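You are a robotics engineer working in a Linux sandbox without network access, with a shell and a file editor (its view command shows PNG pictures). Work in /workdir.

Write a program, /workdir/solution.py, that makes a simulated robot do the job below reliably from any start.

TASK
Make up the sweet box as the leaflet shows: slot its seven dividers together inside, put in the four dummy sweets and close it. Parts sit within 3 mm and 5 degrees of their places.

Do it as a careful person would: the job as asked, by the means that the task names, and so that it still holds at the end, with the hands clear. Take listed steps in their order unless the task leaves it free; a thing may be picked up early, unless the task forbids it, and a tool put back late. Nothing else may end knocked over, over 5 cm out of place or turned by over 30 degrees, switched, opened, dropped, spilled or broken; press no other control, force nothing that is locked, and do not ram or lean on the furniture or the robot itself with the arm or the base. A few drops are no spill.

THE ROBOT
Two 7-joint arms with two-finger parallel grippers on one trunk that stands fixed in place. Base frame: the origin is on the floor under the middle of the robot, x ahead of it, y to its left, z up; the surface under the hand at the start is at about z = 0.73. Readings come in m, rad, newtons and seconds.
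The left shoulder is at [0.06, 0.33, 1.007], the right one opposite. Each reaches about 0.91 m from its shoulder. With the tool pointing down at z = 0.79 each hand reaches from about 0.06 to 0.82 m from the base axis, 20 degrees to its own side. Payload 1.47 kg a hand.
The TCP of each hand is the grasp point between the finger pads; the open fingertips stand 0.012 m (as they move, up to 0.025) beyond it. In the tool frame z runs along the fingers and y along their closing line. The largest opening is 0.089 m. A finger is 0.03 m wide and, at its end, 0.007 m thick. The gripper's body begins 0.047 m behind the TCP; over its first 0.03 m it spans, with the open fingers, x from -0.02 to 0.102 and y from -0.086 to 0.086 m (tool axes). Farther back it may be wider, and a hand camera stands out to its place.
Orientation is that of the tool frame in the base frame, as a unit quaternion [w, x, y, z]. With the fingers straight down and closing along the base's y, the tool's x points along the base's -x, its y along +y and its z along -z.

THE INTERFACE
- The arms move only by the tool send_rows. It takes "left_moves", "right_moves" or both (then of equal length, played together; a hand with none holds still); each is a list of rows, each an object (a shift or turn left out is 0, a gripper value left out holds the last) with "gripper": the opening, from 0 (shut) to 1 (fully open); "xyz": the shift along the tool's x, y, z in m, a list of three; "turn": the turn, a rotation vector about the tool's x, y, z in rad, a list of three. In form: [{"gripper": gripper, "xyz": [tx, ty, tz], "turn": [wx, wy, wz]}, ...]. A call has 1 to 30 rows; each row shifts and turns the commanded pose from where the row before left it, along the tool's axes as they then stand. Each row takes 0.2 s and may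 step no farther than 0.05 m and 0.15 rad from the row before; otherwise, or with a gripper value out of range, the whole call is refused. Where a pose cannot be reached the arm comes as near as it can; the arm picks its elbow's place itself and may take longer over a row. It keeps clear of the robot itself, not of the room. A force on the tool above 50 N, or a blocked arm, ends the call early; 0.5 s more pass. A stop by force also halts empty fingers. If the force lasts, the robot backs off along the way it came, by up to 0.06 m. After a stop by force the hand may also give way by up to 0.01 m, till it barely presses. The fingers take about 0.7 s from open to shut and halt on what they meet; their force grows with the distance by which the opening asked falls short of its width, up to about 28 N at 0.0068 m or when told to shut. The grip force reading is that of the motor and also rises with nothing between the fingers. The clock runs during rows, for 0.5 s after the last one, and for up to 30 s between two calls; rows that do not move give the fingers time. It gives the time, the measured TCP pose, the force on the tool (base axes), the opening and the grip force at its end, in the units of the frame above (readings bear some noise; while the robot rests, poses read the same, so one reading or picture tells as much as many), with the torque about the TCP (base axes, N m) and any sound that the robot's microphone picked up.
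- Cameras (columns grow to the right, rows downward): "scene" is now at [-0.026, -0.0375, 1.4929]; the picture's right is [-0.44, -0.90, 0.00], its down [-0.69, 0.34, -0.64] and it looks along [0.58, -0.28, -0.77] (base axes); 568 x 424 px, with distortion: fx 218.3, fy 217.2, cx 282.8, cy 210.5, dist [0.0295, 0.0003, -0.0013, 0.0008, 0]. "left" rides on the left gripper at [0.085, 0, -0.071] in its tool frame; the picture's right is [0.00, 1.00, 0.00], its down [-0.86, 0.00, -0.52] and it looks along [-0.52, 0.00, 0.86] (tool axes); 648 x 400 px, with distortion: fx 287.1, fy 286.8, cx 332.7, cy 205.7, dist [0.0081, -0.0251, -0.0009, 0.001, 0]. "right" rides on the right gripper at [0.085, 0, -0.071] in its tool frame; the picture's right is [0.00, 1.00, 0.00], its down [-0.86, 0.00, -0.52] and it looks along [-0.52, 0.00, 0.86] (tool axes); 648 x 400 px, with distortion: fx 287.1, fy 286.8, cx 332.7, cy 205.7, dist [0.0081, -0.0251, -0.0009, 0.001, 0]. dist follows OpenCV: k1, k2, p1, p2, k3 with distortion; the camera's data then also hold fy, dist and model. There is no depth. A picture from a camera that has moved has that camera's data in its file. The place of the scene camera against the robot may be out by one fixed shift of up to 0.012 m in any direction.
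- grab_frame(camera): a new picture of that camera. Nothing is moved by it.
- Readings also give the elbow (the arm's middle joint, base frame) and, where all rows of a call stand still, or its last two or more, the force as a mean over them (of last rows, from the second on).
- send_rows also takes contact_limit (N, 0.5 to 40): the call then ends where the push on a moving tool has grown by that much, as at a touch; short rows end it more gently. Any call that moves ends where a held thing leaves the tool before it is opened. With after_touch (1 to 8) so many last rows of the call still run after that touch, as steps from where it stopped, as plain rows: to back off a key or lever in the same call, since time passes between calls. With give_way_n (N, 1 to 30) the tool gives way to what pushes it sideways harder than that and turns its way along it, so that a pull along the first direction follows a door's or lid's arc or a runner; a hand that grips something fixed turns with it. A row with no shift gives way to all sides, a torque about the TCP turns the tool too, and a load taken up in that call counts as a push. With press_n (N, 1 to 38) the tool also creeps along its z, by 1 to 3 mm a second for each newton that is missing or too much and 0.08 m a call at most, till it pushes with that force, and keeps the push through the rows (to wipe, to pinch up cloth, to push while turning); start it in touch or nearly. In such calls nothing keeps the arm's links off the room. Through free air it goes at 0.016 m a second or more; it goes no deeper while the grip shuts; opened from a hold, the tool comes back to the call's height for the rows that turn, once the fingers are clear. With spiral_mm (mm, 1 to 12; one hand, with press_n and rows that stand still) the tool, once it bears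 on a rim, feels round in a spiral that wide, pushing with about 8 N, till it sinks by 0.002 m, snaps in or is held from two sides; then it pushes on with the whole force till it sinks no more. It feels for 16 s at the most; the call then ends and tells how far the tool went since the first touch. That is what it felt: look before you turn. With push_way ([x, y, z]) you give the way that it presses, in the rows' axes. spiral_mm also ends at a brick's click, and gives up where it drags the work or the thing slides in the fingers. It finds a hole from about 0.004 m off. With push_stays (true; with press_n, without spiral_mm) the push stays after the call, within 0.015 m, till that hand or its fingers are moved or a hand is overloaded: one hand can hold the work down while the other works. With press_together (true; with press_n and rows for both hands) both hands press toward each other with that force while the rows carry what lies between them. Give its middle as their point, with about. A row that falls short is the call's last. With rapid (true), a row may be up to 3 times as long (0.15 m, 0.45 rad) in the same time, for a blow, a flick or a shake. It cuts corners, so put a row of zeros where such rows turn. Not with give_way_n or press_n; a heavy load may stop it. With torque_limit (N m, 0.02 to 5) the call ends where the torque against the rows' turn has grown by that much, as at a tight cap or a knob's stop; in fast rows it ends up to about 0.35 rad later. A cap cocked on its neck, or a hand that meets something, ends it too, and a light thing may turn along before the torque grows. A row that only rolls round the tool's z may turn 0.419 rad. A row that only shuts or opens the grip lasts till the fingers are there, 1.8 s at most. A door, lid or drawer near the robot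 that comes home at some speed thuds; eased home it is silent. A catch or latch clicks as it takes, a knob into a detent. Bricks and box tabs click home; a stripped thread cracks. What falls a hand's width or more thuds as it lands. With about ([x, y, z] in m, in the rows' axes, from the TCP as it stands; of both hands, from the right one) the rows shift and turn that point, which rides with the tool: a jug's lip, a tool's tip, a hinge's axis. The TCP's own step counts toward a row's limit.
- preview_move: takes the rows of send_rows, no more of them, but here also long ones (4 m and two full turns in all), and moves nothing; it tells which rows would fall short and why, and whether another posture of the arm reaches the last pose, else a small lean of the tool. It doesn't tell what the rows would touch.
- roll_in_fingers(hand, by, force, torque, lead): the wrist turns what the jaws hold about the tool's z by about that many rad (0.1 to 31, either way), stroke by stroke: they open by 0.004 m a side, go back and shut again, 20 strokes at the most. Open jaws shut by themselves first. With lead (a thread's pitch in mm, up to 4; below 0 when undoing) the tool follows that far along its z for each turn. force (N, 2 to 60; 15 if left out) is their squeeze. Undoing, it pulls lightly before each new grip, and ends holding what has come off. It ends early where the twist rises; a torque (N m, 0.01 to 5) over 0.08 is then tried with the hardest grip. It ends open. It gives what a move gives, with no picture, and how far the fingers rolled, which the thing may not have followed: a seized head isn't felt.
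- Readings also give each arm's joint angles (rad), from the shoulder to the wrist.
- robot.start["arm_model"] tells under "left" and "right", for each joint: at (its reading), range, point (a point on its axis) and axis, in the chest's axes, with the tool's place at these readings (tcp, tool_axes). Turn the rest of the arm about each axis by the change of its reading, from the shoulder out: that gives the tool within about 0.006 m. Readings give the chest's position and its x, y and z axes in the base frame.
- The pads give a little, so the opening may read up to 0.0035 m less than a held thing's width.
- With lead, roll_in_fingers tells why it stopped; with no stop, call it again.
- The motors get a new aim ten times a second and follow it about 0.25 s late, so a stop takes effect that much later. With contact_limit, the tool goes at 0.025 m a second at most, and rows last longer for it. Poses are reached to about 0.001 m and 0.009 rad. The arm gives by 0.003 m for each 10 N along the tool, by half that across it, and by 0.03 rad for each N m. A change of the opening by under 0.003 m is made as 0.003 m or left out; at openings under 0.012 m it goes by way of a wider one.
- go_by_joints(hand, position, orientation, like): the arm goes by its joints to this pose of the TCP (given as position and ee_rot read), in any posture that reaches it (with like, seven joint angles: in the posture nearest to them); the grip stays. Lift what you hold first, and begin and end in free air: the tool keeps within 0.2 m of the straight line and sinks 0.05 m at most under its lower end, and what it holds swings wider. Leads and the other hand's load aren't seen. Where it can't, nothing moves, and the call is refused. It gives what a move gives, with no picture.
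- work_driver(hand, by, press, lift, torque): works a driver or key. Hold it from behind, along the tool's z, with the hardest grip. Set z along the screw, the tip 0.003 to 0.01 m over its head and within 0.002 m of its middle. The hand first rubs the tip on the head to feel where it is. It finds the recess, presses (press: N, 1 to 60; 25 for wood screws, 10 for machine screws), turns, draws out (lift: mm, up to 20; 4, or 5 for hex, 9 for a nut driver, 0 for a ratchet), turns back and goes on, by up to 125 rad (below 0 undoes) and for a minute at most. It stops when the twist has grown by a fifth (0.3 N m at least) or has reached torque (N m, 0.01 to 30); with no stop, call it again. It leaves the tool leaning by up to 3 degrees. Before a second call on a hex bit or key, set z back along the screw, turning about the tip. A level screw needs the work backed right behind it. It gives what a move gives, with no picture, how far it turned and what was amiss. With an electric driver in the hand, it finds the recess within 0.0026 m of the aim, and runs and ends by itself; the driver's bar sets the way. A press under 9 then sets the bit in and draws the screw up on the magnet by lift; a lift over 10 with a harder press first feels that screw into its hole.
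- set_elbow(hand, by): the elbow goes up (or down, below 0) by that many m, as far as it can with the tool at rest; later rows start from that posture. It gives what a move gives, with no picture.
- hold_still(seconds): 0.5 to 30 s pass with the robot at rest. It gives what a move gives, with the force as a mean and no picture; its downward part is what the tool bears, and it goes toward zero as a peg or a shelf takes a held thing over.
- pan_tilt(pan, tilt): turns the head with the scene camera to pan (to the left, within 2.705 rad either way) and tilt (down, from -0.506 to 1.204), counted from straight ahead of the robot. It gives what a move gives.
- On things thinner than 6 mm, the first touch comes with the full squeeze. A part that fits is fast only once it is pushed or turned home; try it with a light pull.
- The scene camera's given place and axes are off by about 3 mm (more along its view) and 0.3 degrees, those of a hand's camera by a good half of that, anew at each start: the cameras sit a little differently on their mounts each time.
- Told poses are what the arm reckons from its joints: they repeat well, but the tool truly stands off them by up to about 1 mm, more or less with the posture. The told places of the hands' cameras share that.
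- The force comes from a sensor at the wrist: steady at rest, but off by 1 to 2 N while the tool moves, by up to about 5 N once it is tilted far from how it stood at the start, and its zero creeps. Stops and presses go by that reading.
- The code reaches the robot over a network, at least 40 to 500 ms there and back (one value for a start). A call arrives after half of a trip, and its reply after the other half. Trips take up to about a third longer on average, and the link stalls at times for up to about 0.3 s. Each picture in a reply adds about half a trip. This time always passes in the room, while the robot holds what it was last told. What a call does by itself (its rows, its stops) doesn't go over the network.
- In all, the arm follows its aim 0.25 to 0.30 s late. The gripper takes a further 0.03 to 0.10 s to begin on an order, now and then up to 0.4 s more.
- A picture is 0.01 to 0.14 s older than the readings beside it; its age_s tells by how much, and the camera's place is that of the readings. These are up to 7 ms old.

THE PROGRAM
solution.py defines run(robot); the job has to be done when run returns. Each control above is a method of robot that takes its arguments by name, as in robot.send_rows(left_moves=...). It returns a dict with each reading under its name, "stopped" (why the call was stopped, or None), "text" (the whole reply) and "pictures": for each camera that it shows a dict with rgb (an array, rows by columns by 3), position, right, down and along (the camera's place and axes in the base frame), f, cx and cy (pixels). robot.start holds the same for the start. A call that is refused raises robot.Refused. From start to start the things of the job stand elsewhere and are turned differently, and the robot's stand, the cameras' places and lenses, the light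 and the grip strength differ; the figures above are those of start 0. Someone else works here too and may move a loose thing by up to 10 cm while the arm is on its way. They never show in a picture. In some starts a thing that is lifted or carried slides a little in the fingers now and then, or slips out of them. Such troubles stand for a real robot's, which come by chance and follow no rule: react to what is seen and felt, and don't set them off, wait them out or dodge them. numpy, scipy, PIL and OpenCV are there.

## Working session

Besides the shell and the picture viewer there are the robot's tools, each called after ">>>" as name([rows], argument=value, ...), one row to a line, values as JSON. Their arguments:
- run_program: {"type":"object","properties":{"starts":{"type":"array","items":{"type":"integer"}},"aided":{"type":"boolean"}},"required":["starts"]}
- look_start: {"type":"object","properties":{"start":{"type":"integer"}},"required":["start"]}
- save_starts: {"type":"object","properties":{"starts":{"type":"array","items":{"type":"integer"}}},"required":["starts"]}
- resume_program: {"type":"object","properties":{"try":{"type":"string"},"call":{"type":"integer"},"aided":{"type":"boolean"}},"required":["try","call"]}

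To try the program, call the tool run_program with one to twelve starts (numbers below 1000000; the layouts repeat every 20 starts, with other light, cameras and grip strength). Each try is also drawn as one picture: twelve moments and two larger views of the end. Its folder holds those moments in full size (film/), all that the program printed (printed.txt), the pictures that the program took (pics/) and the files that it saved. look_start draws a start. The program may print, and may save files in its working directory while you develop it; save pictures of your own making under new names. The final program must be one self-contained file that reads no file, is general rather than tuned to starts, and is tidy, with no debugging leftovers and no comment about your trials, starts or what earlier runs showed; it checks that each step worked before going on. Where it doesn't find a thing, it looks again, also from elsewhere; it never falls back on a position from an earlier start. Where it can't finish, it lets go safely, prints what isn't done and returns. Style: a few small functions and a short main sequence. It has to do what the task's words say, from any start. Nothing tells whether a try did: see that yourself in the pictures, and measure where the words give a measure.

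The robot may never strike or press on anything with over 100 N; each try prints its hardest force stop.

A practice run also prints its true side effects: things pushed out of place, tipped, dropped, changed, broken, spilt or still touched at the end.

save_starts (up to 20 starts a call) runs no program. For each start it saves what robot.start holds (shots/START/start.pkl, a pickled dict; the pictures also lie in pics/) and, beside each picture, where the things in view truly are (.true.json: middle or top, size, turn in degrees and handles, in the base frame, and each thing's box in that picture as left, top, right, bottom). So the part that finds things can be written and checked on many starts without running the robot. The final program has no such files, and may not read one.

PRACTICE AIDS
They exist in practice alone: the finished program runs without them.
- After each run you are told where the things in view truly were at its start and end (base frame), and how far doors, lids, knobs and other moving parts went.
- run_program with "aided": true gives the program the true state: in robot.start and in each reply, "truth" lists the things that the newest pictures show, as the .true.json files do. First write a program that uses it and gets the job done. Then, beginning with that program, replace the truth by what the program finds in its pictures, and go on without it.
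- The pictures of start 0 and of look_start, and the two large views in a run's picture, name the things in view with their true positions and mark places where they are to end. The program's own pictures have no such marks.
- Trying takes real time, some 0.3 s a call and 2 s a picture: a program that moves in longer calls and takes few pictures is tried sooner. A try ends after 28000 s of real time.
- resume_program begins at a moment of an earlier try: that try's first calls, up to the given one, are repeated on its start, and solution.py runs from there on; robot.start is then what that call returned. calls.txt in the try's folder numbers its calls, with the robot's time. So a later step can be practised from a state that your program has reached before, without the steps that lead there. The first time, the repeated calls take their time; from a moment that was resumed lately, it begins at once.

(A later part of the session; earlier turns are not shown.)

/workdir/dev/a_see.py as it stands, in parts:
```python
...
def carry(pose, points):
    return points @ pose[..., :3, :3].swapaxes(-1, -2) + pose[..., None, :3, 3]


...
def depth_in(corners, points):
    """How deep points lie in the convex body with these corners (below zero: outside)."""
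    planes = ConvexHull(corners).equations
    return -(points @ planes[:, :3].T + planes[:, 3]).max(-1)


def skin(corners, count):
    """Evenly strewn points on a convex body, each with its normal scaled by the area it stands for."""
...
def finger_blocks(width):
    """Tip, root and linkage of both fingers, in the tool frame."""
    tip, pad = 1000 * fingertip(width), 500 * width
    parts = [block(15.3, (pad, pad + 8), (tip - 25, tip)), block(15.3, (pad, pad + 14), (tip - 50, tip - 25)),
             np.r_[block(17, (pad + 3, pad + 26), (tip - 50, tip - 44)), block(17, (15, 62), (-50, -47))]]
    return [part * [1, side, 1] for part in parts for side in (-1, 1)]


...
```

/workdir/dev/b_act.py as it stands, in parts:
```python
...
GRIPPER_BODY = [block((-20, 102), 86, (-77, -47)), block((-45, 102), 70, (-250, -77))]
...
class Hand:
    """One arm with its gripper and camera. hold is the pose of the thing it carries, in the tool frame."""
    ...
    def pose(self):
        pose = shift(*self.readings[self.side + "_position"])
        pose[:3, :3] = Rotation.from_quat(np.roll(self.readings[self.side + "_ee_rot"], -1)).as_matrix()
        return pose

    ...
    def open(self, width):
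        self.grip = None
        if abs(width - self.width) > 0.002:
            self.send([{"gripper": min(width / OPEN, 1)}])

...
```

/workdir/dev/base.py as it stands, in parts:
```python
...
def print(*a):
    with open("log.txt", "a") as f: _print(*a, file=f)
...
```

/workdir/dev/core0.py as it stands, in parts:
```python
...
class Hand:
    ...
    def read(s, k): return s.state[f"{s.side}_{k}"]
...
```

```bash
cd /workdir; ls runs | tail -20; cat runs/027*/log.txt | cut -c1-220 | sed -n 1,140p
```

```text
018_start38
018_start7
018_start9
019_start3
019_start4
019_start5
020_start45
020_start46
020_start47
020_start48
021_start10
021_start11
021_start3
021_start4
022_start3
023_start10
024_start10
025_start10
026_start10
027_start10
2 get_ready
2 overview
3   jump left [0.33 0.45 1.  ]
4   jump right [ 0.33 -0.45  1.  ]
5    fit sight box q1.00 [ 0.3633 -0.0935  0.7725] [-83.1  -0.    0. ] d [-7.9 -0.4  0.5] [ 0.  -0.  -3.8] err [-4.7 -5.5  0.5] T yaw -84.0 tilt 0
5    fit sight leaflet q0.60 [ 0.5991 -0.1586  0.7303] [-9.1 -0.  -0. ] d [  2.5 -12.7   0.3] [-0.  -0.   3.3] 
5    fit sight lid q0.93 [ 0.3193 -0.3828  0.7605] [79.3 -0.   0. ] d [-0.3  0.2 -0.5] [ 0.  -0.  -0.1] err [-6.7 -3.8 -0. ] T yaw 79.0 tilt 0
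10    fit calibrate open fingers q0.60 [0.2467 0.0117 1.0006] [ 85.3  -0.  148.8] d [-1.1 -1.7  2.4] [ 0. -0. -0.] 
12    fit measure_box box q1.00 [ 0.3672 -0.0876  0.7727] [96.1 -0.  -0.1] d [ 5.4 -4.6  0.2] [-0.  -0.  -0.8] err [-0.7  0.4  0.7] T yaw -84.0 tilt 0
15   jump left [0.33 0.45 1.  ]
20    fit calibrate open fingers q0.59 [ 0.2549 -0.1602  1.0042] [ 71.9  -0.  148.9] d [ 0.9 -0.8 -1.7] [ 0.  0. -0.] 
22    fit measure_box box q0.97 [ 0.367  -0.0879  0.7727] [96.3  0.  -0.1] d [-0.3  0.3 -0. ] [-0.1  0.   0.2] err [-1.   0.1  0.7] T yaw -84.0 tilt 0
23 put_in short divider
23 take_stock short divider
23 look_over
26   jump right [ 0.33 -0.45  1.  ]
38    fit measure_box box q1.00 [ 0.3671 -0.087   0.7731] [96.1  0.  -0. ] d [ 0.9 -0.3  0.4] [-0.   0.  -0.2] err [-0.9  1.   1.1] T yaw -84.0 tilt 0
38    fit survey short divider q0.69 [0.3976 0.1219 0.7542] [-89.9  -0.5  -0.3] d [-4.5 -0.9  3.2] [-0.3 -0.5  0.6] err [-1.4 -8.1  3.2] T yaw -90.0 tilt 0
38    fit survey short divider q0.19 [0.436  0.0636 0.7504] [-75.3   0.2  -0.5] d [ 0.3  0.2 -0.6] [-0.5  0.2 -0.3] err [ 1.  -0.4 -1.6] T yaw -66.0 tilt 73
38    fit survey short divider q0.34 [0.3555 0.0435 0.7614] [-164.2   -0.2    0. ] d [-0.9 -4.2 10.4] [ 0.  -0.2 -3.4] err [-1.5  8.5 21.4] T yaw -164.0 tilt 90
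38    fit survey short divider q0.66 [0.3873 0.0449 0.7415] [15.8 -0.7 91. ] d [ 2.8 -0.   2. ] [14.1 -1.2 -1.6] err [30.3  9.9  1.5] T yaw -164.0 tilt 90
38    fit survey short divider q0.86 [0.4348 0.0652 0.7518] [-66.3   6.9  74.3] d [-0.3  7.6  2.3] [-17.7   2.3  -6.9] err [-0.2  1.2 -0.2] T yaw -66.0 tilt 73
38    fit survey short divider q0.94 [0.3977 0.1305 0.7541] [-90.   -1.   -0.5] d [-0.9 -0.8  2.5] [ 3.   0.5 -0.1] err [-1.3  0.5  3.1] T yaw -90.0 tilt 0
38 look_over
50    fit measure_box box q1.00 [ 0.3674 -0.0873  0.7728] [96. -0. -0.] d [-0.3 -0.2 -0.3] [-0.  -0.  -0.1] err [-0.6  0.7  0.8] T yaw -84.0 tilt 0
50    fit look_over short divider q0.89 [0.4348 0.0652 0.7524] [-66.1   7.4  74.3] d [-0.1  0.6  0.2] [-0.   0.3 -0.5] err [-0.2  1.2  0.4] T yaw -66.0 tilt 73
50    fit look_over short divider q0.76 [0.3985 0.1306 0.7517] [-89.5  -0.2  -1.1] d [-0.1  0.8  0.7] [-1.1 -0.2  0.6] err [-0.5  0.6  0.7] T yaw -90.0 tilt 0
50    fit survey short divider q0.34 [0.3542 0.0446 0.7472] [15.8  0.   1.4] d [-3.9  6.6 -3.8] [ 1.4  0.  -0.4] err [-2.8  9.6  7.2] T yaw -164.0 tilt 90
50    fit survey short divider q0.49 [0.3588 0.0262 0.7323] [15.7  0.2  0.4] d [  0.6  -6.6 -18.7] [ 0.4  0.2 -0.3] err [ 1.8 -8.8 -7.7] T yaw -164.0 tilt 90
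50    fit survey short divider q0.01 [0.3677 0.0382 0.7521] [15.5  0.1 -0. ] d [-4.   0.   1.1] [-0.   0.1 -0. ] err [10.7  3.2 12.1] T yaw -164.0 tilt 90
50    fit survey short divider q0.96 [0.3563 0.036  0.741 ] [-164.2    0.3   88.9] d [ 2.8 -0.2  1.1] [-0.5 -0.1  1.3] err [-0.7  1.   1. ] T yaw -164.0 tilt 90
50   choose ('right', array([0.356, 0.036, 0.741]), array([15.8, -0.3, 91.1]), 'grip', 'pinch [ 0.015  0.023 -0.   ] 0.0240', 'crowd 0.4', 'twist 221 strain 1.50')
50 pick_up right
54   jump left [0.33 0.45 1.  ]
58    fit pick_up short divider q0.91 [0.3561 0.035  0.7408] [15.9 -0.4 91.1] d [-0.5 -0.2  1. ] [-0.1  0.2  0. ] err [-0.9 -0.   0.8] T yaw -164.0 tilt 90
60   feel True left [ 0.  -0.2  2.9] z 0.7669 F [-0.4, -1.5, 1.0] M [0.14, -0.04, 0.06]
62   take 0.024 18.1 F [-0.7, -1.4, 2.9]
63 hand_over right short divider
65    fit measure_hold short divider q0.91 [0.3564 0.035  0.8174] [15.8 -0.4 91.1] d [ 0.3 -0.4 -0.1] [ 0.1 -0.4  0.1] err [-0.6 -0.   0.4] T yaw -164.0 tilt 90
66   ! heard thud
66   ! STOP stopped in row 5 (right hand): the held thing left the tool; the commanded pose is now the measured one
66 MISHAP in hand_over stopped in row 5 (right hand): the held thing left the tool; the commanded pose is now the measured one
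66 free_hands
71   jump right [ 0.331 -0.45   1.   ]
71 overview
72    fit sight box q0.43 [ 0.3478 -0.1177  0.7719] [ 5.6  0.  -0. ] d [-17.1   0.9  -0.1] [-0.   0.   5.6] err [-20.2 -29.7  -0.1] T yaw -84.0 tilt 0
72    fit sight leaflet q0.61 [ 0.5991 -0.1587  0.7302] [-9. -0. -0.] d [-0.3 -5.7  0.2] [-0.  -0.  -0.5] 
72 put_in short divider
72 take_stock short divider
72 look_over
84    fit measure_box box q1.00 [ 0.3677 -0.0873  0.7726] [96.  0. -0.] d [-0.1 -0.3 -0.2] [-0.  0.  0.] err [-0.3  0.7  0.6] T yaw -84.0 tilt 0
84    fit look_over short divider q0.90 [0.4354 0.0653 0.7517] [-66.1   7.8  74.2] d [ 0.2 -0.5 -0.8] [-0.1  0.2 -0.3] err [ 0.4  1.3 -0.3] T yaw -66.0 tilt 73
84    fit look_over short divider q0.79 [0.3987 0.1311 0.7516] [-90.   -0.5   0.9] d [-0.5  0.2  0.6] [ 0.9 -0.5 -0.5] err [-0.3  1.1  0.6] T yaw -90.0 tilt 0
84    fit survey short divider q0.33 [0.3576 0.0305 0.7619] [20.4 -0.2  0.2] d [-0.2 -3.  10.9] [ 0.2 -0.2  1. ] err [-0.4 -2.5 21.9] T yaw -160.0 tilt 90
84    fit survey short divider q0.58 [0.361  0.0233 0.7527] [-159.3    0.1    0.2] d [6.1 2.5 1.7] [0.2 0.1 1.7] err [ 3.  -9.7 12.7] T yaw -160.0 tilt 90
84    fit survey short divider q0.63 [0.355  0.0426 0.7415] [20.2 -0.2  1.5] d [ 0.8  3.2 -9.5] [ 1.5 -0.2 -1. ] err [-3.   9.6  1.5] T yaw -160.0 tilt 90
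84    fit survey short divider q0.97 [0.3575 0.0339 0.7408] [-159.6    0.8   88.4] d [0.6 1.7 1.2] [ 5.6 -0.9  6.3] err [-0.5  0.9  0.8] T yaw -160.0 tilt 90
84   choose ('left', array([0.435, 0.065, 0.752]), array([-66.1,   7.8,  74.2]), 'grip', 'pinch [0.023 0.02  0.006] 0.0236', 'crowd 0.3', 'twist 147 strain 0.30')
84 pick_up left
89    fit pick_up short divider q0.80 [0.4348 0.065  0.7528] [-66.1   8.6  74.1] d [-0.1  0.8  1. ] [-0.1  0.2 -0.8] err [-0.2  1.   0.8] T yaw -66.0 tilt 73
91   feel False left [-0.5  0.7 -0.5] z 0.7689 F [-0.1, 0.4, -0.3] M [-0.05, -0.06, 0.0]
93   take 0.0232 17.3 F [-0.2, 0.4, -0.1]
94 hand_over left short divider
96    fit measure_hold short divider q0.89 [0.4345 0.064  0.829 ] [-65.5   8.3  72.5] d [ 1.1 -0.5  0.7] [-1.9  0.3  0.4] err [-0.5  1.   0. ] T yaw -65.0 tilt 70
104    fit measure_hold short divider q0.70 [0.4395 0.0604 0.8798] [-36.7  15.3  31.9] d [-0.1 -0.4 -0.4] [-2.2 -0.   0.6] err [-0.5  0.4 -0.2] T yaw -36.0 tilt 35
116   feel True left [ 0.   0.1 22.1] z 0.9211 F [-0.1, -2.6, 1.2] M [0.13, -0.12, 0.01]
116 MISHAP in hand_over the hands do not meet
116 free_hands
121   jump right [ 0.331 -0.45   1.   ]
133   feel False left [-0.5  0.5  0.1] z 0.7688 F [-0.5, 0.7, -0.2] M [-0.08, -0.08, 0.0]
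138   jump left [0.33  0.449 1.   ]
138 overview
139    fit sight box q1.00 [ 0.3634 -0.0935  0.7725] [-83.  -0.   0.] d [-11.3  -0.9   0.5] [ 0. -0. -5.] err [-4.6 -5.5  0.5] T yaw -84.0 tilt 0
139    fit sight leaflet q0.60 [ 0.5991 -0.1585  0.7302] [-9.1 -0.  -0. ] d [  2.4 -13.6   0.2] [-0.  -0.   3.3] 
139 put_in short divider
139 take_stock short divider
139 look_over
152    fit measure_box box q1.00 [ 0.3677 -0.0872  0.7724] [96.1 -0.1  0. ] d [ 0.2 -0.1 -0.2] [ 0.  -0.1  0.1] err [-0.3  0.9  0.4] T yaw -84.0 tilt 0
152    fit look_over short divider q0.81 [0.3984 0.1309 0.7536] [-89.8  -0.5   0. ] d [ 0.1 -0.3  2.6] [ 0.  -0.5  0.2] err [-0.6  0.9  2.6] T yaw -90.0 tilt 0
152    fit look_over short divider q0.93 [0.3577 0.034  0.7414] [-159.7    0.4   88.6] d [-0.3  0.6  0. ] [ 0.3 -0.1  0.5] err [-0.3  1.   1.4] T yaw -160.0 tilt 90
152    fit survey short divider q0.22 [0.4364 0.0636 0.7504] [105.   -0.3   0.4] d [ 0.7  0.  -0.6] [ 0.4 -0.3 -0.3] err [ 0.4  0.6 -1.6] T yaw -65.0 tilt 79
152    fit survey short divider q0.51 [0.4142 0.0994 0.7539] [-69.4  -0.4   0.2] d [ 2.5 -0.7  2.9] [ 0.2 -0.4  2.9] err [ 15.2 -30.6   2.9] T yaw -90.0 tilt 0
152    fit survey short divider q0.46 [0.4441 0.0677 0.7453] [109.9  -0.1  -0.5] d [-1.2 -1.7 -5.7] [-0.4 -0.1  1. ] err [ 8.1  4.7 -6.7] T yaw -65.0 tilt 79
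152    fit survey short divider q0.98 [0.4358 0.0637 0.7523] [-65.1   8.9  81.1] d [0.5 3.9 1.2] [-18.   -0.5   0.6] err [-0.2  0.7  0.3] T yaw -65.0 tilt 79
152   choose ('left', array([0.436, 0.064, 0.752]), array([-65.1,   8.9,  81.1]), 'grip', 'pinch [0.023 0.021 0.003] 0.0240', 'crowd 1.0', 'twist 149 strain 0.31')
152 pick_up left
157    fit pick_up short divider q0.80 [0.4356 0.0632 0.7531] [-65.1   9.2  81.1] d [0.2 0.7 0.5] [ 0.   0.1 -0.3] err [-0.4  0.2  1.1] T yaw -65.0 tilt 79
159   feel False left [-0.   0.2 -0.3] z 0.7704 F [-0.5, 0.5, 0.1] M [-0.05, -0.09, 0.0]
161   take 0.024 17.7 F [-0.6, 0.5, -0.3]
162 hand_over left short divider
164    fit measure_hold short divider q0.90 [0.435  0.0635 0.8279] [-64.5   9.2  81.2] d [-0.1 -0.3  1. ] [-0.5  0.7  0.1] err [-1.   0.5  0.9] T yaw -64.0 tilt 78
172    fit measure_hold short divider q0.67 [0.4399 0.06   0.8789] [-35.1  14.9  37. ] d [-0.1 -0.6 -0.4] [-1.6 -0.1  0.4] err [-1.1  0.  -0.1] T yaw -35.0 tilt 38
184   feel True left [-0.1 -0.7 21.1] z 0.9176 F [-1.6, -1.4, 0.9] M [0.14, -0.09, 0.06]
184 MISHAP in hand_over the hands do not meet
184 free_hands
189   jump right [ 0.33 -0.45  1.  ]
201   feel False left [-0.   0.8 -0.1] z 0.7702 F [-0.4, 0.9, -0.2] M [-0.11, -0.08, 0.0]
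206   jump left [0.33 0.45 1.  ]
206 overview
207    fit sight box q1.00 [ 0.3633 -0.0936  0.7725] [-83.2  -0.    0. ] d [-9.8 -1.   0.5] [ 0.  -0.  -4.2] err [-4.7 -5.6  0.5] T yaw -84.0 tilt 0
207    fit sight leaflet q0.61 [ 0.5991 -0.1588  0.7302] [-9. -0. -0.] d [-1.2 -6.3  0.2] [-0.  -0.  -0.7] 
207 put_in short divider
207 take_stock short divider
207 look_over
218    fit measure_box box q1.00 [ 0.3677 -0.0872  0.7726] [96.1  0.  -0. ] d [-0.1  0.1  0.2] [-0.  0.  0.] err [-0.3  0.8  0.6] T yaw -84.0 tilt 0
218    fit look_over short divider q0.84 [0.3983 0.1313 0.7531] [-89.9  -0.4   0. ] d [-0.3 -0.   2.1] [ 0.  -0.4 -0.1] err [-0.7  1.3  2.1] T yaw -90.0 tilt 0
218    fit look_over short divider q0.95 [0.3577 0.0341 0.7411] [-159.6    0.1   89. ] d [ 0.  -0.3  0.1] [0.4 0.1 0.3] err [-0.3  1.1  1.1] T yaw -160.0 tilt 90
218    fit survey short divider q0.40 [0.4431 0.0681 0.7443] [112.4  -0.4   0.1] d [-0.4 -5.4 -6.7] [ 0.1 -0.4 -1.5] err [ 7.1  5.1 -7.7] T yaw -64.0 tilt 74
218    fit survey short divider q0.58 [0.4285 0.0605 0.7562] [113.2   0.1  -0.9] d [-0.6  1.7  5.2] [-0.9  0.1  0.6] err [-7.5 -2.5  4.2] T yaw -64.0 tilt 74
218    fit survey short divider q0.71 [0.436  0.0644 0.7475] [115.5  -6.5  74.4] d [0.3 4.4 0.2] [ 0.7 -0.   0.6] err [-0.   1.4 -4.5] T yaw -64.0 tilt 74
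218   choose ('right', array([0.358, 0.034, 0.741]), array([ 20.4,  -0.1, -89. ]), 'grip', 'pinch [ 0.023 -0.023  0.   ] 0.0240', 'crowd 1.5', 'twist 215 strain 1.33')
218 pick_up right
221   jump left [0.33 0.45 1.  ]
225    fit pick_up short divider q0.97 [0.3575 0.0331 0.7405] [ 20.6   0.1 -89. ] d [-0.5  0.6 -0.9] [-0.1 -0.1  0.2] err [-0.5  0.1  0.5] T yaw -160.0 tilt 90
227   feel True left [0.1 0.1 3.7] z 0.7672 F [-1.0, -0.6, 0.9] M [0.07, -0.07, 0.02]
229   take 0.024 17.9 F [-0.9, -0.5, 0.4]
230 hand_over right short divider
232    fit measure_hold short divider q0.90 [0.3561 0.0329 0.8162] [ 20.   -1.3 -88.5] d [-0.6  0.7  0.4] [ 0.1  0.8 -1.4] err [-0.9 -0.1  0.2] T yaw -160.0 tilt 90
233   ! heard thud
233   ! STOP stopped in row 9 (right hand): the held thing left the tool; the commanded pose is now the measured one
233 MISHAP in hand_over stopped in row 9 (right hand): the held thing left the tool; the commanded pose is now the measured one
233 free_hands
238   jump right [ 0.33 -0.45  1.  ]
238 overview
239    fit sight box q0.99 [ 0.3632 -0.0939  0.7725] [96.3  0.  -0. ] d [12.2  2.   0.5] [-0.   0.   8.2] err [-4.8 -5.9  0.5] T yaw -84.0 tilt 0
239    fit sight leaflet q0.61 [ 0.599  -0.1586  0.7303] [-9.1 -0.  -0. ] d [  2.6 -11.6   0.3] [-0. -0.  3.] 
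239 put_in short divider
239 take_stock short divider
239 look_over
251    fit measure_box box q1.00 [ 0.3676 -0.0875  0.7723] [96.2 -0.   0.1] d [-0.2  0.1 -0.3] [ 0.1 -0.   0.1] err [-0.4  0.5  0.3] T yaw -84.0 tilt 0
251    fit look_over short divider q0.89 [0.3983 0.1308 0.7532] [-89.8  -0.2  -0.5] d [ 0.5 -0.   2.2] [-0.5 -0.2  0.1] err [-0.7  0.8  2.2] T yaw -90.0 tilt 0
251    fit look_over short divider q0.75 [0.4376 0.0639 0.7483] [ 113.2   -5.9 -104.9] d [-1.1 -0.6 -1.4] [0.5 2.1 1.2] err [-0.4  0.9  0.3] T yaw -67.0 tilt 93
251    fit survey short divider q0.21 [0.4214 0.034  0.7474] [-160.8    0.4    0.5] d [-4.5  1.8 -3.6] [0.5 0.4 3. ] err [-0.6 -1.   1.4] T yaw -171.0 tilt 83
251    fit survey short divider q0.30 [0.419  0.0427 0.7455] [-173.9    0.5   -0.7] d [ 2.6 -5.9 -5.5] [-0.7  0.4  3.8] err [-3.   7.7 -0.5] T yaw -171.0 tilt 83
251    fit survey short divider q0.59 [0.4225 0.0263 0.7501] [-172.    -0.4    0.2] d [-2.   5.5 -0.9] [ 0.2 -0.4  5. ] err [ 0.5 -8.7  4.1] T yaw -171.0 tilt 83
251    fit survey short divider q0.98 [0.4208 0.0352 0.7469] [  8.7  -4.  100.1] d [11.8  6.2  1.1] [ 0.2 -0.4 -2.2] err [-1.2  0.2  0.9] T yaw -171.0 tilt 83
251   choose ('right', array([0.398, 0.131, 0.751]), array([90.2,  0. ,  0. ]), 'grip', 1, 'crowd 0.0', 'twist 145 strain 0.27')
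251 pick_up right
255   jump left [0.33 0.45 1.  ]
259    fit pick_up short divider q0.87 [0.398  0.1295 0.7516] [90.   0.1  2.3] d [-1.3  0.3  0.6] [ 2.3  0.1 -0.3] err [-1.  -0.5  0.6] T yaw -90.0 tilt 0
```

```bash
cd /workdir; ls runs/027*/ runs/027*/pics | head -120; cat dev/show.py dev/dbg.py dev/events.py
```

```text
runs/027_start10/:
calls.txt
film
film.png
log.txt
p0005.pkl
p0010.pkl
p0012.pkl
p0020.pkl
p0022.pkl
p0023.pkl
p0030.pkl
p0034.pkl
p0038.pkl
p0042.pkl
p0046.pkl
p0050.pkl
p0058.pkl
p0065.pkl
p0072.pkl
p0076.pkl
p0080.pkl
p0084.pkl
p0089.pkl
p0096.pkl
p0104.pkl
p0139.pkl
p0144.pkl
p0148.pkl
p0152.pkl
p0157.pkl
p0164.pkl
p0172.pkl
p0207.pkl
p0212.pkl
p0215.pkl
p0218.pkl
p0225.pkl
p0232.pkl
p0239.pkl
p0243.pkl
p0247.pkl
p0251.pkl
p0259.pkl
p0268.pkl
p0285.pkl
p0290.pkl
p0297.pkl
p0305.pkl
p0328.pkl
p0345.pkl
p0350.pkl
p0357.pkl
p0363.pkl
p0391.pkl
p0413.pkl
pics
printed.txt
solution.py
trace.jsonl

runs/027_start10/pics:
1020_right.json
1020_right.png
1042_right.json
1042_right.png
628_scene.json
628_scene.png
633_left.json
633_left.png
635_left.json
635_left.png
643_right.json
643_right.png
645_right.json
645_right.png
646_scene.json
646_scene.png
653_left.json
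653_left.png
657_left.json
657_left.png
661_left.json
661_left.png
665_left.json
665_left.png
669_left.json
669_left.png
673_left.json
673_left.png
682_right.json
682_right.png
689_right.json
689_right.png
696_scene.json
696_scene.png
700_left.json
700_left.png
704_left.json
704_left.png
708_left.json
708_left.png
713_left.json
713_left.png
720_left.json
720_left.png
728_left.json
728_left.png
764_scene.json
764_scene.png
769_left.json
769_left.png
773_left.json
773_left.png
777_left.json
777_left.png
782_left.json
782_left.png
789_left.json
789_left.png
import sys,glob
from dbg import *
run=glob.glob(f'/workdir/runs/{sys.argv[1]}*')[0]; sc=float(sys.argv[2]); cols=int(sys.argv[3])
ims=[]
for n in sys.argv[4:]:
    im=loadp(f'{run}/p{int(n):04d}.pkl')['pic']['rgb'].copy()
    im=cv2.resize(im,None,fx=sc,fy=sc,interpolation=cv2.INTER_AREA); cv2.putText(im,n,(4,16),0,.55,(0,255,255),1); ims.append(im)
save('m',tile(ims,cols))
import pickle, numpy as np, cv2, json, time
np.set_printoptions(suppress=True, linewidth=170, precision=4)
def loadp(f): return pickle.load(open(f,'rb'))
def save(name,im): cv2.imwrite('/workdir/view/'+name+'.png',np.clip(im,0,255).astype(np.uint8)[...,::-1])
def truth0(s): return json.load(open(f'/workdir/shots/{s%20}/pics/000_scene.true.json'))['things']
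def draw(im, view, pose, kind, col=(0,255,255), sc=1):
    for _, c in kind.outlines:
        _, px, _ = view.outline(pose, c)
        for p in px:
            if abs(p).max()<5000: cv2.circle(im, tuple(((p+.5)*sc-.5).round().astype(int)), 0 if sc==1 else 1, col, -1)
def tile(ims, cols):
    h=max(i.shape[0] for i in ims); w=max(i.shape[1] for i in ims)
    ims=[np.pad(i,((0,h-i.shape[0]),(0,w-i.shape[1]),(0,0))) for i in ims]
    while len(ims)%cols: ims.append(ims[0]*0)
    return np.vstack([np.hstack(ims[i:i+cols]) for i in range(0,len(ims),cols)])
PAL={'gold':(255,220,0),'maroon':(200,0,60),'white':(255,255,255),'wood':(120,90,60),'table':(0,70,40),'blue':(0,80,255),'green':(0,255,0),'brown':(255,120,255)}
def classes(v):
    im=sum(v.maps[k][...,None]*np.array(c) for k,c in PAL.items())
    return np.clip(im,0,255)*(0.4+0.6*v.seen[...,None])+(1-v.seen[...,None])*[0,40,60]
from a_see import *
def side_of(d): return min(('left','right'),key=lambda h: norm(np.array(d['read'][h+'_position'])-d['pic']['position']))
def mkview(d, C=np.eye(4), mask=True):
    v=View(d['pic'],C)
    if mask:
        for b in finger_blocks(d['read'][side_of(d)+'_gripper_width']): v.hide(v.told@inv(CAMERA),b)
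    return v
def calib(d):
    v=View(d['pic']); p,q=fit([v],FINGERS,v.told,spread(2,2,3,.2,.2,.2)); return inv(p)@v.told,q
def ypr(P): return Rotation.from_matrix(P[:3,:3]).as_euler('ZYX',degrees=True).round(1)
def near(T,name,p):
    c=[t for t in T if name in t['name']]; return min(c,key=lambda t:norm(np.array(t['centre'])[:2]-p[:2]))
import glob
def runpics(run):
    r=glob.glob(f'/workdir/runs/{run}*')[0]; return r,sorted(int(f[-8:-4]) for f in glob.glob(r+'/p[0-9]*.pkl'))
_cal={}
def rview(run,n,mask=True):
    r,ns=runpics(run); d=loadp(f'{r}/p{n:04d}.pkl')
    if d['pic']['rgb'].shape[1]<600: return View(d['pic']),d
    h=side_of(d)
    if (r,h) not in _cal:
        for k in ns:
            e=loadp(f'{r}/p{k:04d}.pkl')
            if e['pic']['rgb'].shape[1]>600 and side_of(e)==h: _cal[r,h]=calib(e)[0],View(e['pic']).gains; break
    v=View(d['pic'],*_cal[r,h]); v.tool=v.told@inv(CAMERA)
    if mask:
        for b in finger_blocks(d['read'][h+'_gripper_width']): v.hide(v.tool,b)
    return v,d
def zoom(v,c,r,sc,things=()):
    im=cv2.resize(v.rgb*1.4,None,fx=sc,fy=sc,interpolation=cv2.INTER_CUBIC)
    for P,k in things: draw(im,v,P,k,sc=sc)
    c=np.int32(c); return im[max(0,(c[1]-r)*sc):(c[1]+r)*sc,max(0,(c[0]-r)*sc):(c[0]+r)*sc]
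import json,sys,numpy as np
from base import quat_R
def load(run): return [json.loads(l) for l in open(f'/workdir/runs/{run}/trace.jsonl')]
def events(run,verbose=False):
    L=load(run); st={}; known=[]; out=[]
    for e in L:
        r=e['r']
        st.update({k:v for k,v in r.items() if k!='truth'})
        if r.get('stopped') and 'as was asked' not in r['stopped']: out.append((e['n'],'STOP',r['stopped'][:150]))
        for k in r:
            if 'sound' in k or 'heard' in k or 'micro' in k: out.append((e['n'],k,r[k]))
        T=r.get('truth')
        if not T: continue
        held=None
        for h in('left','right'):
            if st[h+'_grip_force']>5 and st[h+'_gripper_width']>0.001:
                p=np.array(st[h+'_position']);R=quat_R(st[h+'_ee_rot'])
                c=[t for t in T if np.linalg.norm(np.array(t['centre'])-p-R[:,2]*0.03)<0.016 and t['name']!='sweet box']
                if c:
                    t=min(c,key=lambda t:np.linalg.norm(np.array(t['centre'])-p-R[:,2]*0.028)); held=t
                    o=R.T@(np.array(t['centre'])-p)*1e3
                    key=(h,t['name']); 
                    if st.get('ref') is None or st['ref'][0]!=key: st['ref']=(key,o,t['tilt'])
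                    elif abs(o-st['ref'][1]).max()>1.6 or abs(t['tilt']-st['ref'][2])>1:
                        out.append((e['n'],'slide',t['name'],st['ref'][1].round(1).tolist(),'->',o.round(1).tolist(),st['ref'][2],'->',t['tilt'],'z',p[2])); st['ref']=(key,o,t['tilt'])
        if all(st[h+'_grip_force']<5 for h in('left','right')): st['ref']=None
        for t in T:
            if t is held: continue
            same=[k for k in known if k['name']==t['name'] and np.linalg.norm(np.array(k['centre'])-t['centre'])<0.003]
            if same: same[0].update(t); continue
            known.append(dict(t))
            near=min(np.linalg.norm(np.array(st[h+'_position'])-t['centre']) for h in('left','right'))
            if e['n']>0 and (near>0.045 or verbose): out.append((e['n'],'new',t['name'],t['centre'],t['yaw'],t['tilt'],'hand dist %.3f'%near, 't',st['clock']))
    return out
if __name__=='__main__':
    for run in sys.argv[1:]:
        print('==',run)
        for o in events(run): print('  ',*o)
```

```bash
cd /workdir/dev; python - <<'E'
import json,numpy as np
L=[json.loads(l) for l in open('/workdir/runs/027_start10/trace.jsonl')]
for e in L:
    if 103<=e['n']<=119 or 178<=e['n']<=186:
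        r=e['r']
        if e['call']=='grab_frame': continue
        print(e['n'],e['call'],[ (k,len(v)) for k,v in e['kw'].items() if 'moves' in k], r.get('right_position'),r.get('right_ft_force'),r.get('right_torque'),'| L',r.get('left_position'),r.get('left_ft_force'),r.get('left_torque'),r.get('right_gripper_width'),(r.get('stopped') or '')[:150])
E
```

```text
103 send_rows [('left_moves', 1)] [0.3298, -0.4495, 1.0] [-0.3, -0.8, -0.1] [0.13, -0.04, 0.0] | L [0.4683, 0.0547, 0.8887] [-0.2, 0.7, -0.2] [-0.06, -0.09, 0.09] 0.03 
105 send_rows [('right_moves', 1)] [0.3298, -0.4495, 1.0] [-0.2, -0.8, -0.2] [0.13, -0.03, 0.0] | L [0.4683, 0.0547, 0.8887] [-0.1, 0.7, 0.0] [-0.05, -0.08, 0.08] 0.02 
106 send_rows [('right_moves', 12)] [0.4205, -0.0222, 1.0027] [0.0, -1.4, 0.4] [0.17, -0.06, 0.08] | L [0.4683, 0.0548, 0.8887] [-0.1, 0.8, -0.3] [-0.09, -0.07, 0.08] 0.02 
107 send_rows [('right_moves', 1)] [0.4191, -0.0237, 1.0021] [-0.2, -1.1, 0.2] [0.14, -0.09, 0.04] | L [0.4683, 0.0547, 0.8887] [-0.1, 0.6, -0.1] [-0.04, -0.09, 0.07] 0.02 
108 send_rows [('right_moves', 3)] [0.4335, 0.0302, 0.9244] [-1.4, -3.7, 3.4] [0.18, -0.13, 0.01] | L [0.4693, 0.0566, 0.8874] [1.6, 3.0, -3.3] [-0.09, -0.05, 0.04] 0.0196 
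109 send_rows [('right_moves', 1)] [0.4332, 0.0302, 0.9243] [-1.6, -3.7, 3.6] [0.16, -0.14, 0.0] | L [0.469, 0.0566, 0.8874] [1.2, 3.3, -3.3] [-0.1, -0.09, 0.06] 0.0196 
110 send_rows [('right_moves', 1)] [0.433, 0.0302, 0.9241] [-1.6, -3.6, 4.1] [0.17, -0.16, 0.02] | L [0.4688, 0.0566, 0.887] [1.2, 2.9, -3.9] [-0.05, -0.07, 0.05] 0.02 
111 send_rows [('right_moves', 1)] [0.4331, 0.0302, 0.9241] [-1.6, -3.6, 4.0] [0.19, -0.17, 0.01] | L [0.4688, 0.0566, 0.887] [1.2, 3.0, -4.0] [-0.07, -0.08, 0.05] 0.02 
112 send_rows [('right_moves', 1)] [0.4329, 0.0309, 0.9238] [-0.9, -4.6, 4.2] [0.16, -0.16, -0.02] | L [0.4685, 0.057, 0.8866] [0.8, 4.0, -3.9] [-0.07, -0.09, 0.03] 0.0196 
113 send_rows [('right_moves', 1)] [0.4329, 0.0309, 0.9238] [-1.1, -4.6, 4.2] [0.16, -0.17, -0.02] | L [0.4685, 0.0571, 0.8866] [0.6, 4.0, -4.0] [-0.09, -0.12, 0.05] 0.0196 
114 send_rows [('right_moves', 1)] [0.4327, 0.0305, 0.9237] [-0.7, -4.3, 4.2] [0.15, -0.19, -0.02] | L [0.4682, 0.0569, 0.8865] [0.2, 3.8, -4.0] [-0.07, -0.12, 0.05] 0.02 
115 send_rows [('right_moves', 1)] [0.4327, 0.0305, 0.9237] [-0.8, -4.4, 4.3] [0.16, -0.19, -0.03] | L [0.4683, 0.0569, 0.8865] [0.3, 3.8, -4.2] [-0.07, -0.12, 0.04] 0.02 
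116 send_rows [('right_moves', 7)] [0.4325, 0.0321, 0.9211] [-0.1, -2.6, 1.2] [0.13, -0.12, 0.01] | L [0.4684, 0.0588, 0.8838] [-0.4, 2.1, -0.9] [-0.08, -0.1, 0.06] 0.02 stopped in row 4 (right hand): the force on the tool changed by as much as was asked (hand on the other arm); the commanded pose now lies on the row's
117 send_rows [('right_moves', 1)] [0.4311, 0.0318, 0.9202] [-1.5, -3.5, 1.0] [0.16, -0.09, 0.01] | L [0.4692, 0.0594, 0.8844] [1.2, 2.9, -0.8] [-0.13, -0.05, 0.04] 0.0316 
118 send_rows [('right_moves', 2)] [0.4237, 0.0042, 0.9605] [-0.4, -0.9, 0.2] [0.12, -0.11, 0.03] | L [0.4686, 0.0586, 0.8844] [0.0, 0.8, 0.0] [-0.06, -0.07, 0.07] 0.032 
119 send_rows [('right_moves', 12)] [0.3317, -0.449, 1.0002] [-0.2, -0.6, -0.2] [0.1, -0.03, 0.0] | L [0.4686, 0.0586, 0.8843] [0.1, 0.8, -0.1] [-0.07, -0.05, 0.06] 0.032 
178 send_rows [('right_moves', 1)] [0.43, 0.0278, 0.9197] [-0.7, -1.0, 0.6] [0.12, -0.12, 0.03] | L [0.4706, 0.0566, 0.8882] [0.2, 0.7, -0.3] [-0.05, -0.07, 0.07] 0.02 
179 send_rows [('right_moves', 1)] [0.43, 0.0278, 0.9197] [-0.8, -1.1, 0.6] [0.12, -0.12, 0.04] | L [0.4706, 0.0566, 0.8882] [0.5, 0.6, -0.5] [-0.06, -0.04, 0.05] 0.02 
180 send_rows [('right_moves', 1)] [0.4307, 0.0262, 0.921] [-0.4, -1.0, 0.4] [0.09, -0.11, 0.03] | L [0.4705, 0.0565, 0.8883] [0.2, 0.8, -0.2] [-0.08, -0.03, 0.05] 0.02 
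181 send_rows [('right_moves', 1)] [0.4307, 0.0263, 0.9209] [-0.4, -1.1, 0.4] [0.1, -0.11, 0.04] | L [0.4705, 0.0565, 0.8883] [0.0, 0.6, -0.3] [-0.07, -0.06, 0.06] 0.02 
182 send_rows [('right_moves', 1)] [0.4302, 0.0274, 0.9201] [-0.7, -1.5, 0.9] [0.11, -0.14, 0.03] | L [0.4704, 0.0568, 0.8878] [0.2, 0.9, -0.8] [-0.07, -0.05, 0.06] 0.02 
183 send_rows [('right_moves', 1)] [0.4299, 0.0278, 0.9198] [-0.6, -1.1, 0.3] [0.13, -0.08, 0.06] | L [0.4706, 0.0565, 0.8884] [0.7, 0.7, -0.2] [-0.07, -0.01, 0.04] 0.02 
184 send_rows [('right_moves', 7)] [0.4313, 0.0303, 0.9176] [-1.6, -1.4, 0.9] [0.14, -0.09, 0.06] | L [0.4716, 0.0585, 0.8871] [1.1, 0.8, -0.6] [-0.05, -0.06, 0.07] 0.0196 stopped in row 3 (right hand): the force on the tool changed by as much as was asked (hand on the other arm); the commanded pose now lies on the row's
185 send_rows [('right_moves', 1)] [0.4309, 0.0303, 0.9175] [-2.5, -1.6, 0.2] [0.12, -0.08, 0.06] | L [0.4717, 0.0586, 0.8872] [2.1, 1.6, 0.1] [-0.11, -0.02, 0.09] 0.0316 
186 send_rows [('right_moves', 2)] [0.4223, -0.0015, 0.9556] [-0.4, -1.0, 0.0] [0.13, -0.1, 0.04] | L [0.4712, 0.0584, 0.887] [0.1, 0.9, -0.1] [-0.07, -0.06, 0.06] 0.0316 
```

```bash
cd /workdir/dev; cat > t20.py <<'E'
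import json,numpy as np
exec(open('a_see.py').read()); exec(open('b_act.py').read())
np.set_printoptions(suppress=True,precision=1,linewidth=160)
L={json.loads(l)['n']:json.loads(l) for l in open('/workdir/runs/027_start10/trace.jsonl')}
for n in (115,116,183,184):
    r=L[n]['r']; hl,hr=Hand(None,'left',r),Hand(None,'right',r)
    B=inv(hl.pose)@hr.pose
    print(n,'taker in giver frame',B[:3,3]*1e3,'\n',B[:3,:3].round(2)*100)
    for i,p in enumerate(finger_blocks(hr.width)+GRIPPER_BODY):
        pts=carry(B,skin(p,3000)[0])
        d=[(depth_in(q,pts).max()*1e3) for q in finger_blocks(hl.width)+GRIPPER_BODY]
        print(i,np.array(d))
    F=np.array(r['right_ft_force']); print('F in taker',hr.pose[:3,:3].T@F,'M',hr.pose[:3,:3].T@np.array(r['right_torque'])*1e3)
E
python t20.py
```

```text
115 taker in giver frame [-20.8  53.6  -6.4] 
 [[-95.  30. -12.]
 [  1. -34. -94.]
 [-33. -89.  32.]]
0 [-45.  -13.8 -45.  -10.1 -48.  -20.8 -44.7 -74.7]
1 [-35.5  -5.8 -35.5   1.7 -38.5  -0.1 -19.7 -49.7]
2 [-68.5 -37.3 -68.5 -31.3 -71.5 -25.5 -36.7 -66.7]
3 [-56.9 -25.8 -56.9 -19.7 -60.    0.3  -6.6 -36.6]
4 [-87.4 -56.2 -87.4 -50.2 -90.4 -37.5 -32.6 -62.6]
5 [-70.8 -39.8 -70.8 -33.6 -74.1   2.2  14.9  -2.9]
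6 [-83.5 -61.1 -80.3 -49.9 -84.5 -16.7   7.9   1.3]
7 [-114.   -83.8 -114.   -76.8 -118.2  -41.4  -17.4  -32.4]
F in taker [-0.8 -0.9 -6.1] M [-241.1  -30.   -59.8]
116 taker in giver frame [-21.   54.   -6.4] 
 [[-95.  31. -11.]
 [  0. -34. -94.]
 [-33. -89.  32.]]
0 [-45.3 -14.1 -45.3 -10.2 -48.3 -20.8 -44.8 -74.8]
1 [-35.9  -6.1 -35.9   1.3 -38.9  -0.3 -19.7 -49.7]
2 [-68.8 -37.6 -68.8 -31.6 -71.8 -25.8 -36.9 -66.9]
3 [-57.4 -26.3 -57.4 -20.2 -60.4  -0.1  -6.7 -36.7]
4 [-87.7 -56.5 -87.7 -50.5 -90.7 -37.8 -32.8 -62.8]
5 [-71.3 -40.4 -71.3 -34.1 -74.6   1.8  15.   -3.4]
6 [-84.3 -61.8 -81.  -50.6 -85.2 -17.5   7.8   0.6]
7 [-114.7  -84.6 -114.7  -77.5 -118.8  -42.2  -18.2  -33.1]
F in taker [-1.1 -1.  -2.4] M [-167.2   14.2  -57. ]
183 taker in giver frame [-26.4  52.5   3.6] 
 [[-94.  32.  -7.]
 [  1. -19. -98.]
 [-33. -93.  18.]]
0 [-41.7  -9.7 -41.7 -15.3 -44.7 -27.7 -55.1 -85.1]
1 [-36.3  -4.3 -36.3   1.7 -39.3  -6.7 -28.9 -58.9]
2 [-66.2 -34.2 -66.2 -28.2 -69.2 -30.  -50.6 -80.6]
3 [-59.8 -27.8 -59.8 -21.8 -62.8  -6.8 -19.2 -49.2]
4 [-85.5 -53.5 -85.5 -47.5 -88.5 -44.1 -50.1 -80.1]
5 [-76.2 -44.2 -76.2 -38.2 -79.2  -7.5   6.9 -13.8]
6 [-94.3 -65.1 -94.3 -56.4 -97.3 -21.9   3.  -12.3]
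7 [-126.9  -94.9 -126.9  -88.9 -129.9  -52.9  -28.9  -44.9]
F in taker [-0.1 -0.8 -1. ] M [-132.    65.6  -72. ]
184 taker in giver frame [-26.3  51.4   3.7] 
 [[-94.  33.  -7.]
 [  1. -19. -98.]
 [-33. -93.  18.]]
0 [-40.6  -8.6 -40.6 -15.1 -43.6 -27.5 -54.9 -84.9]
1 [-35.4  -3.4 -35.4   2.6 -38.4  -6.8 -29.2 -59.2]
2 [-65.1 -33.1 -65.1 -27.1 -68.1 -29.  -50.5 -80.5]
3 [-58.8 -26.8 -58.8 -20.8 -61.8  -6.2 -19.4 -49.4]
4 [-84.4 -52.4 -84.4 -46.4 -87.4 -43.1 -50.1 -80.1]
5 [-75.2 -43.2 -75.2 -37.2 -78.2  -6.8   7.2 -13.1]
6 [-93.3 -64.5 -93.3 -55.6 -96.3 -21.    3.7 -11.3]
7 [-125.8  -93.8 -125.8  -87.8 -128.8  -51.8  -27.8  -43.8]
F in taker [ 0.7 -1.2 -1.8] M [-145.5   66.   -75.9]
```

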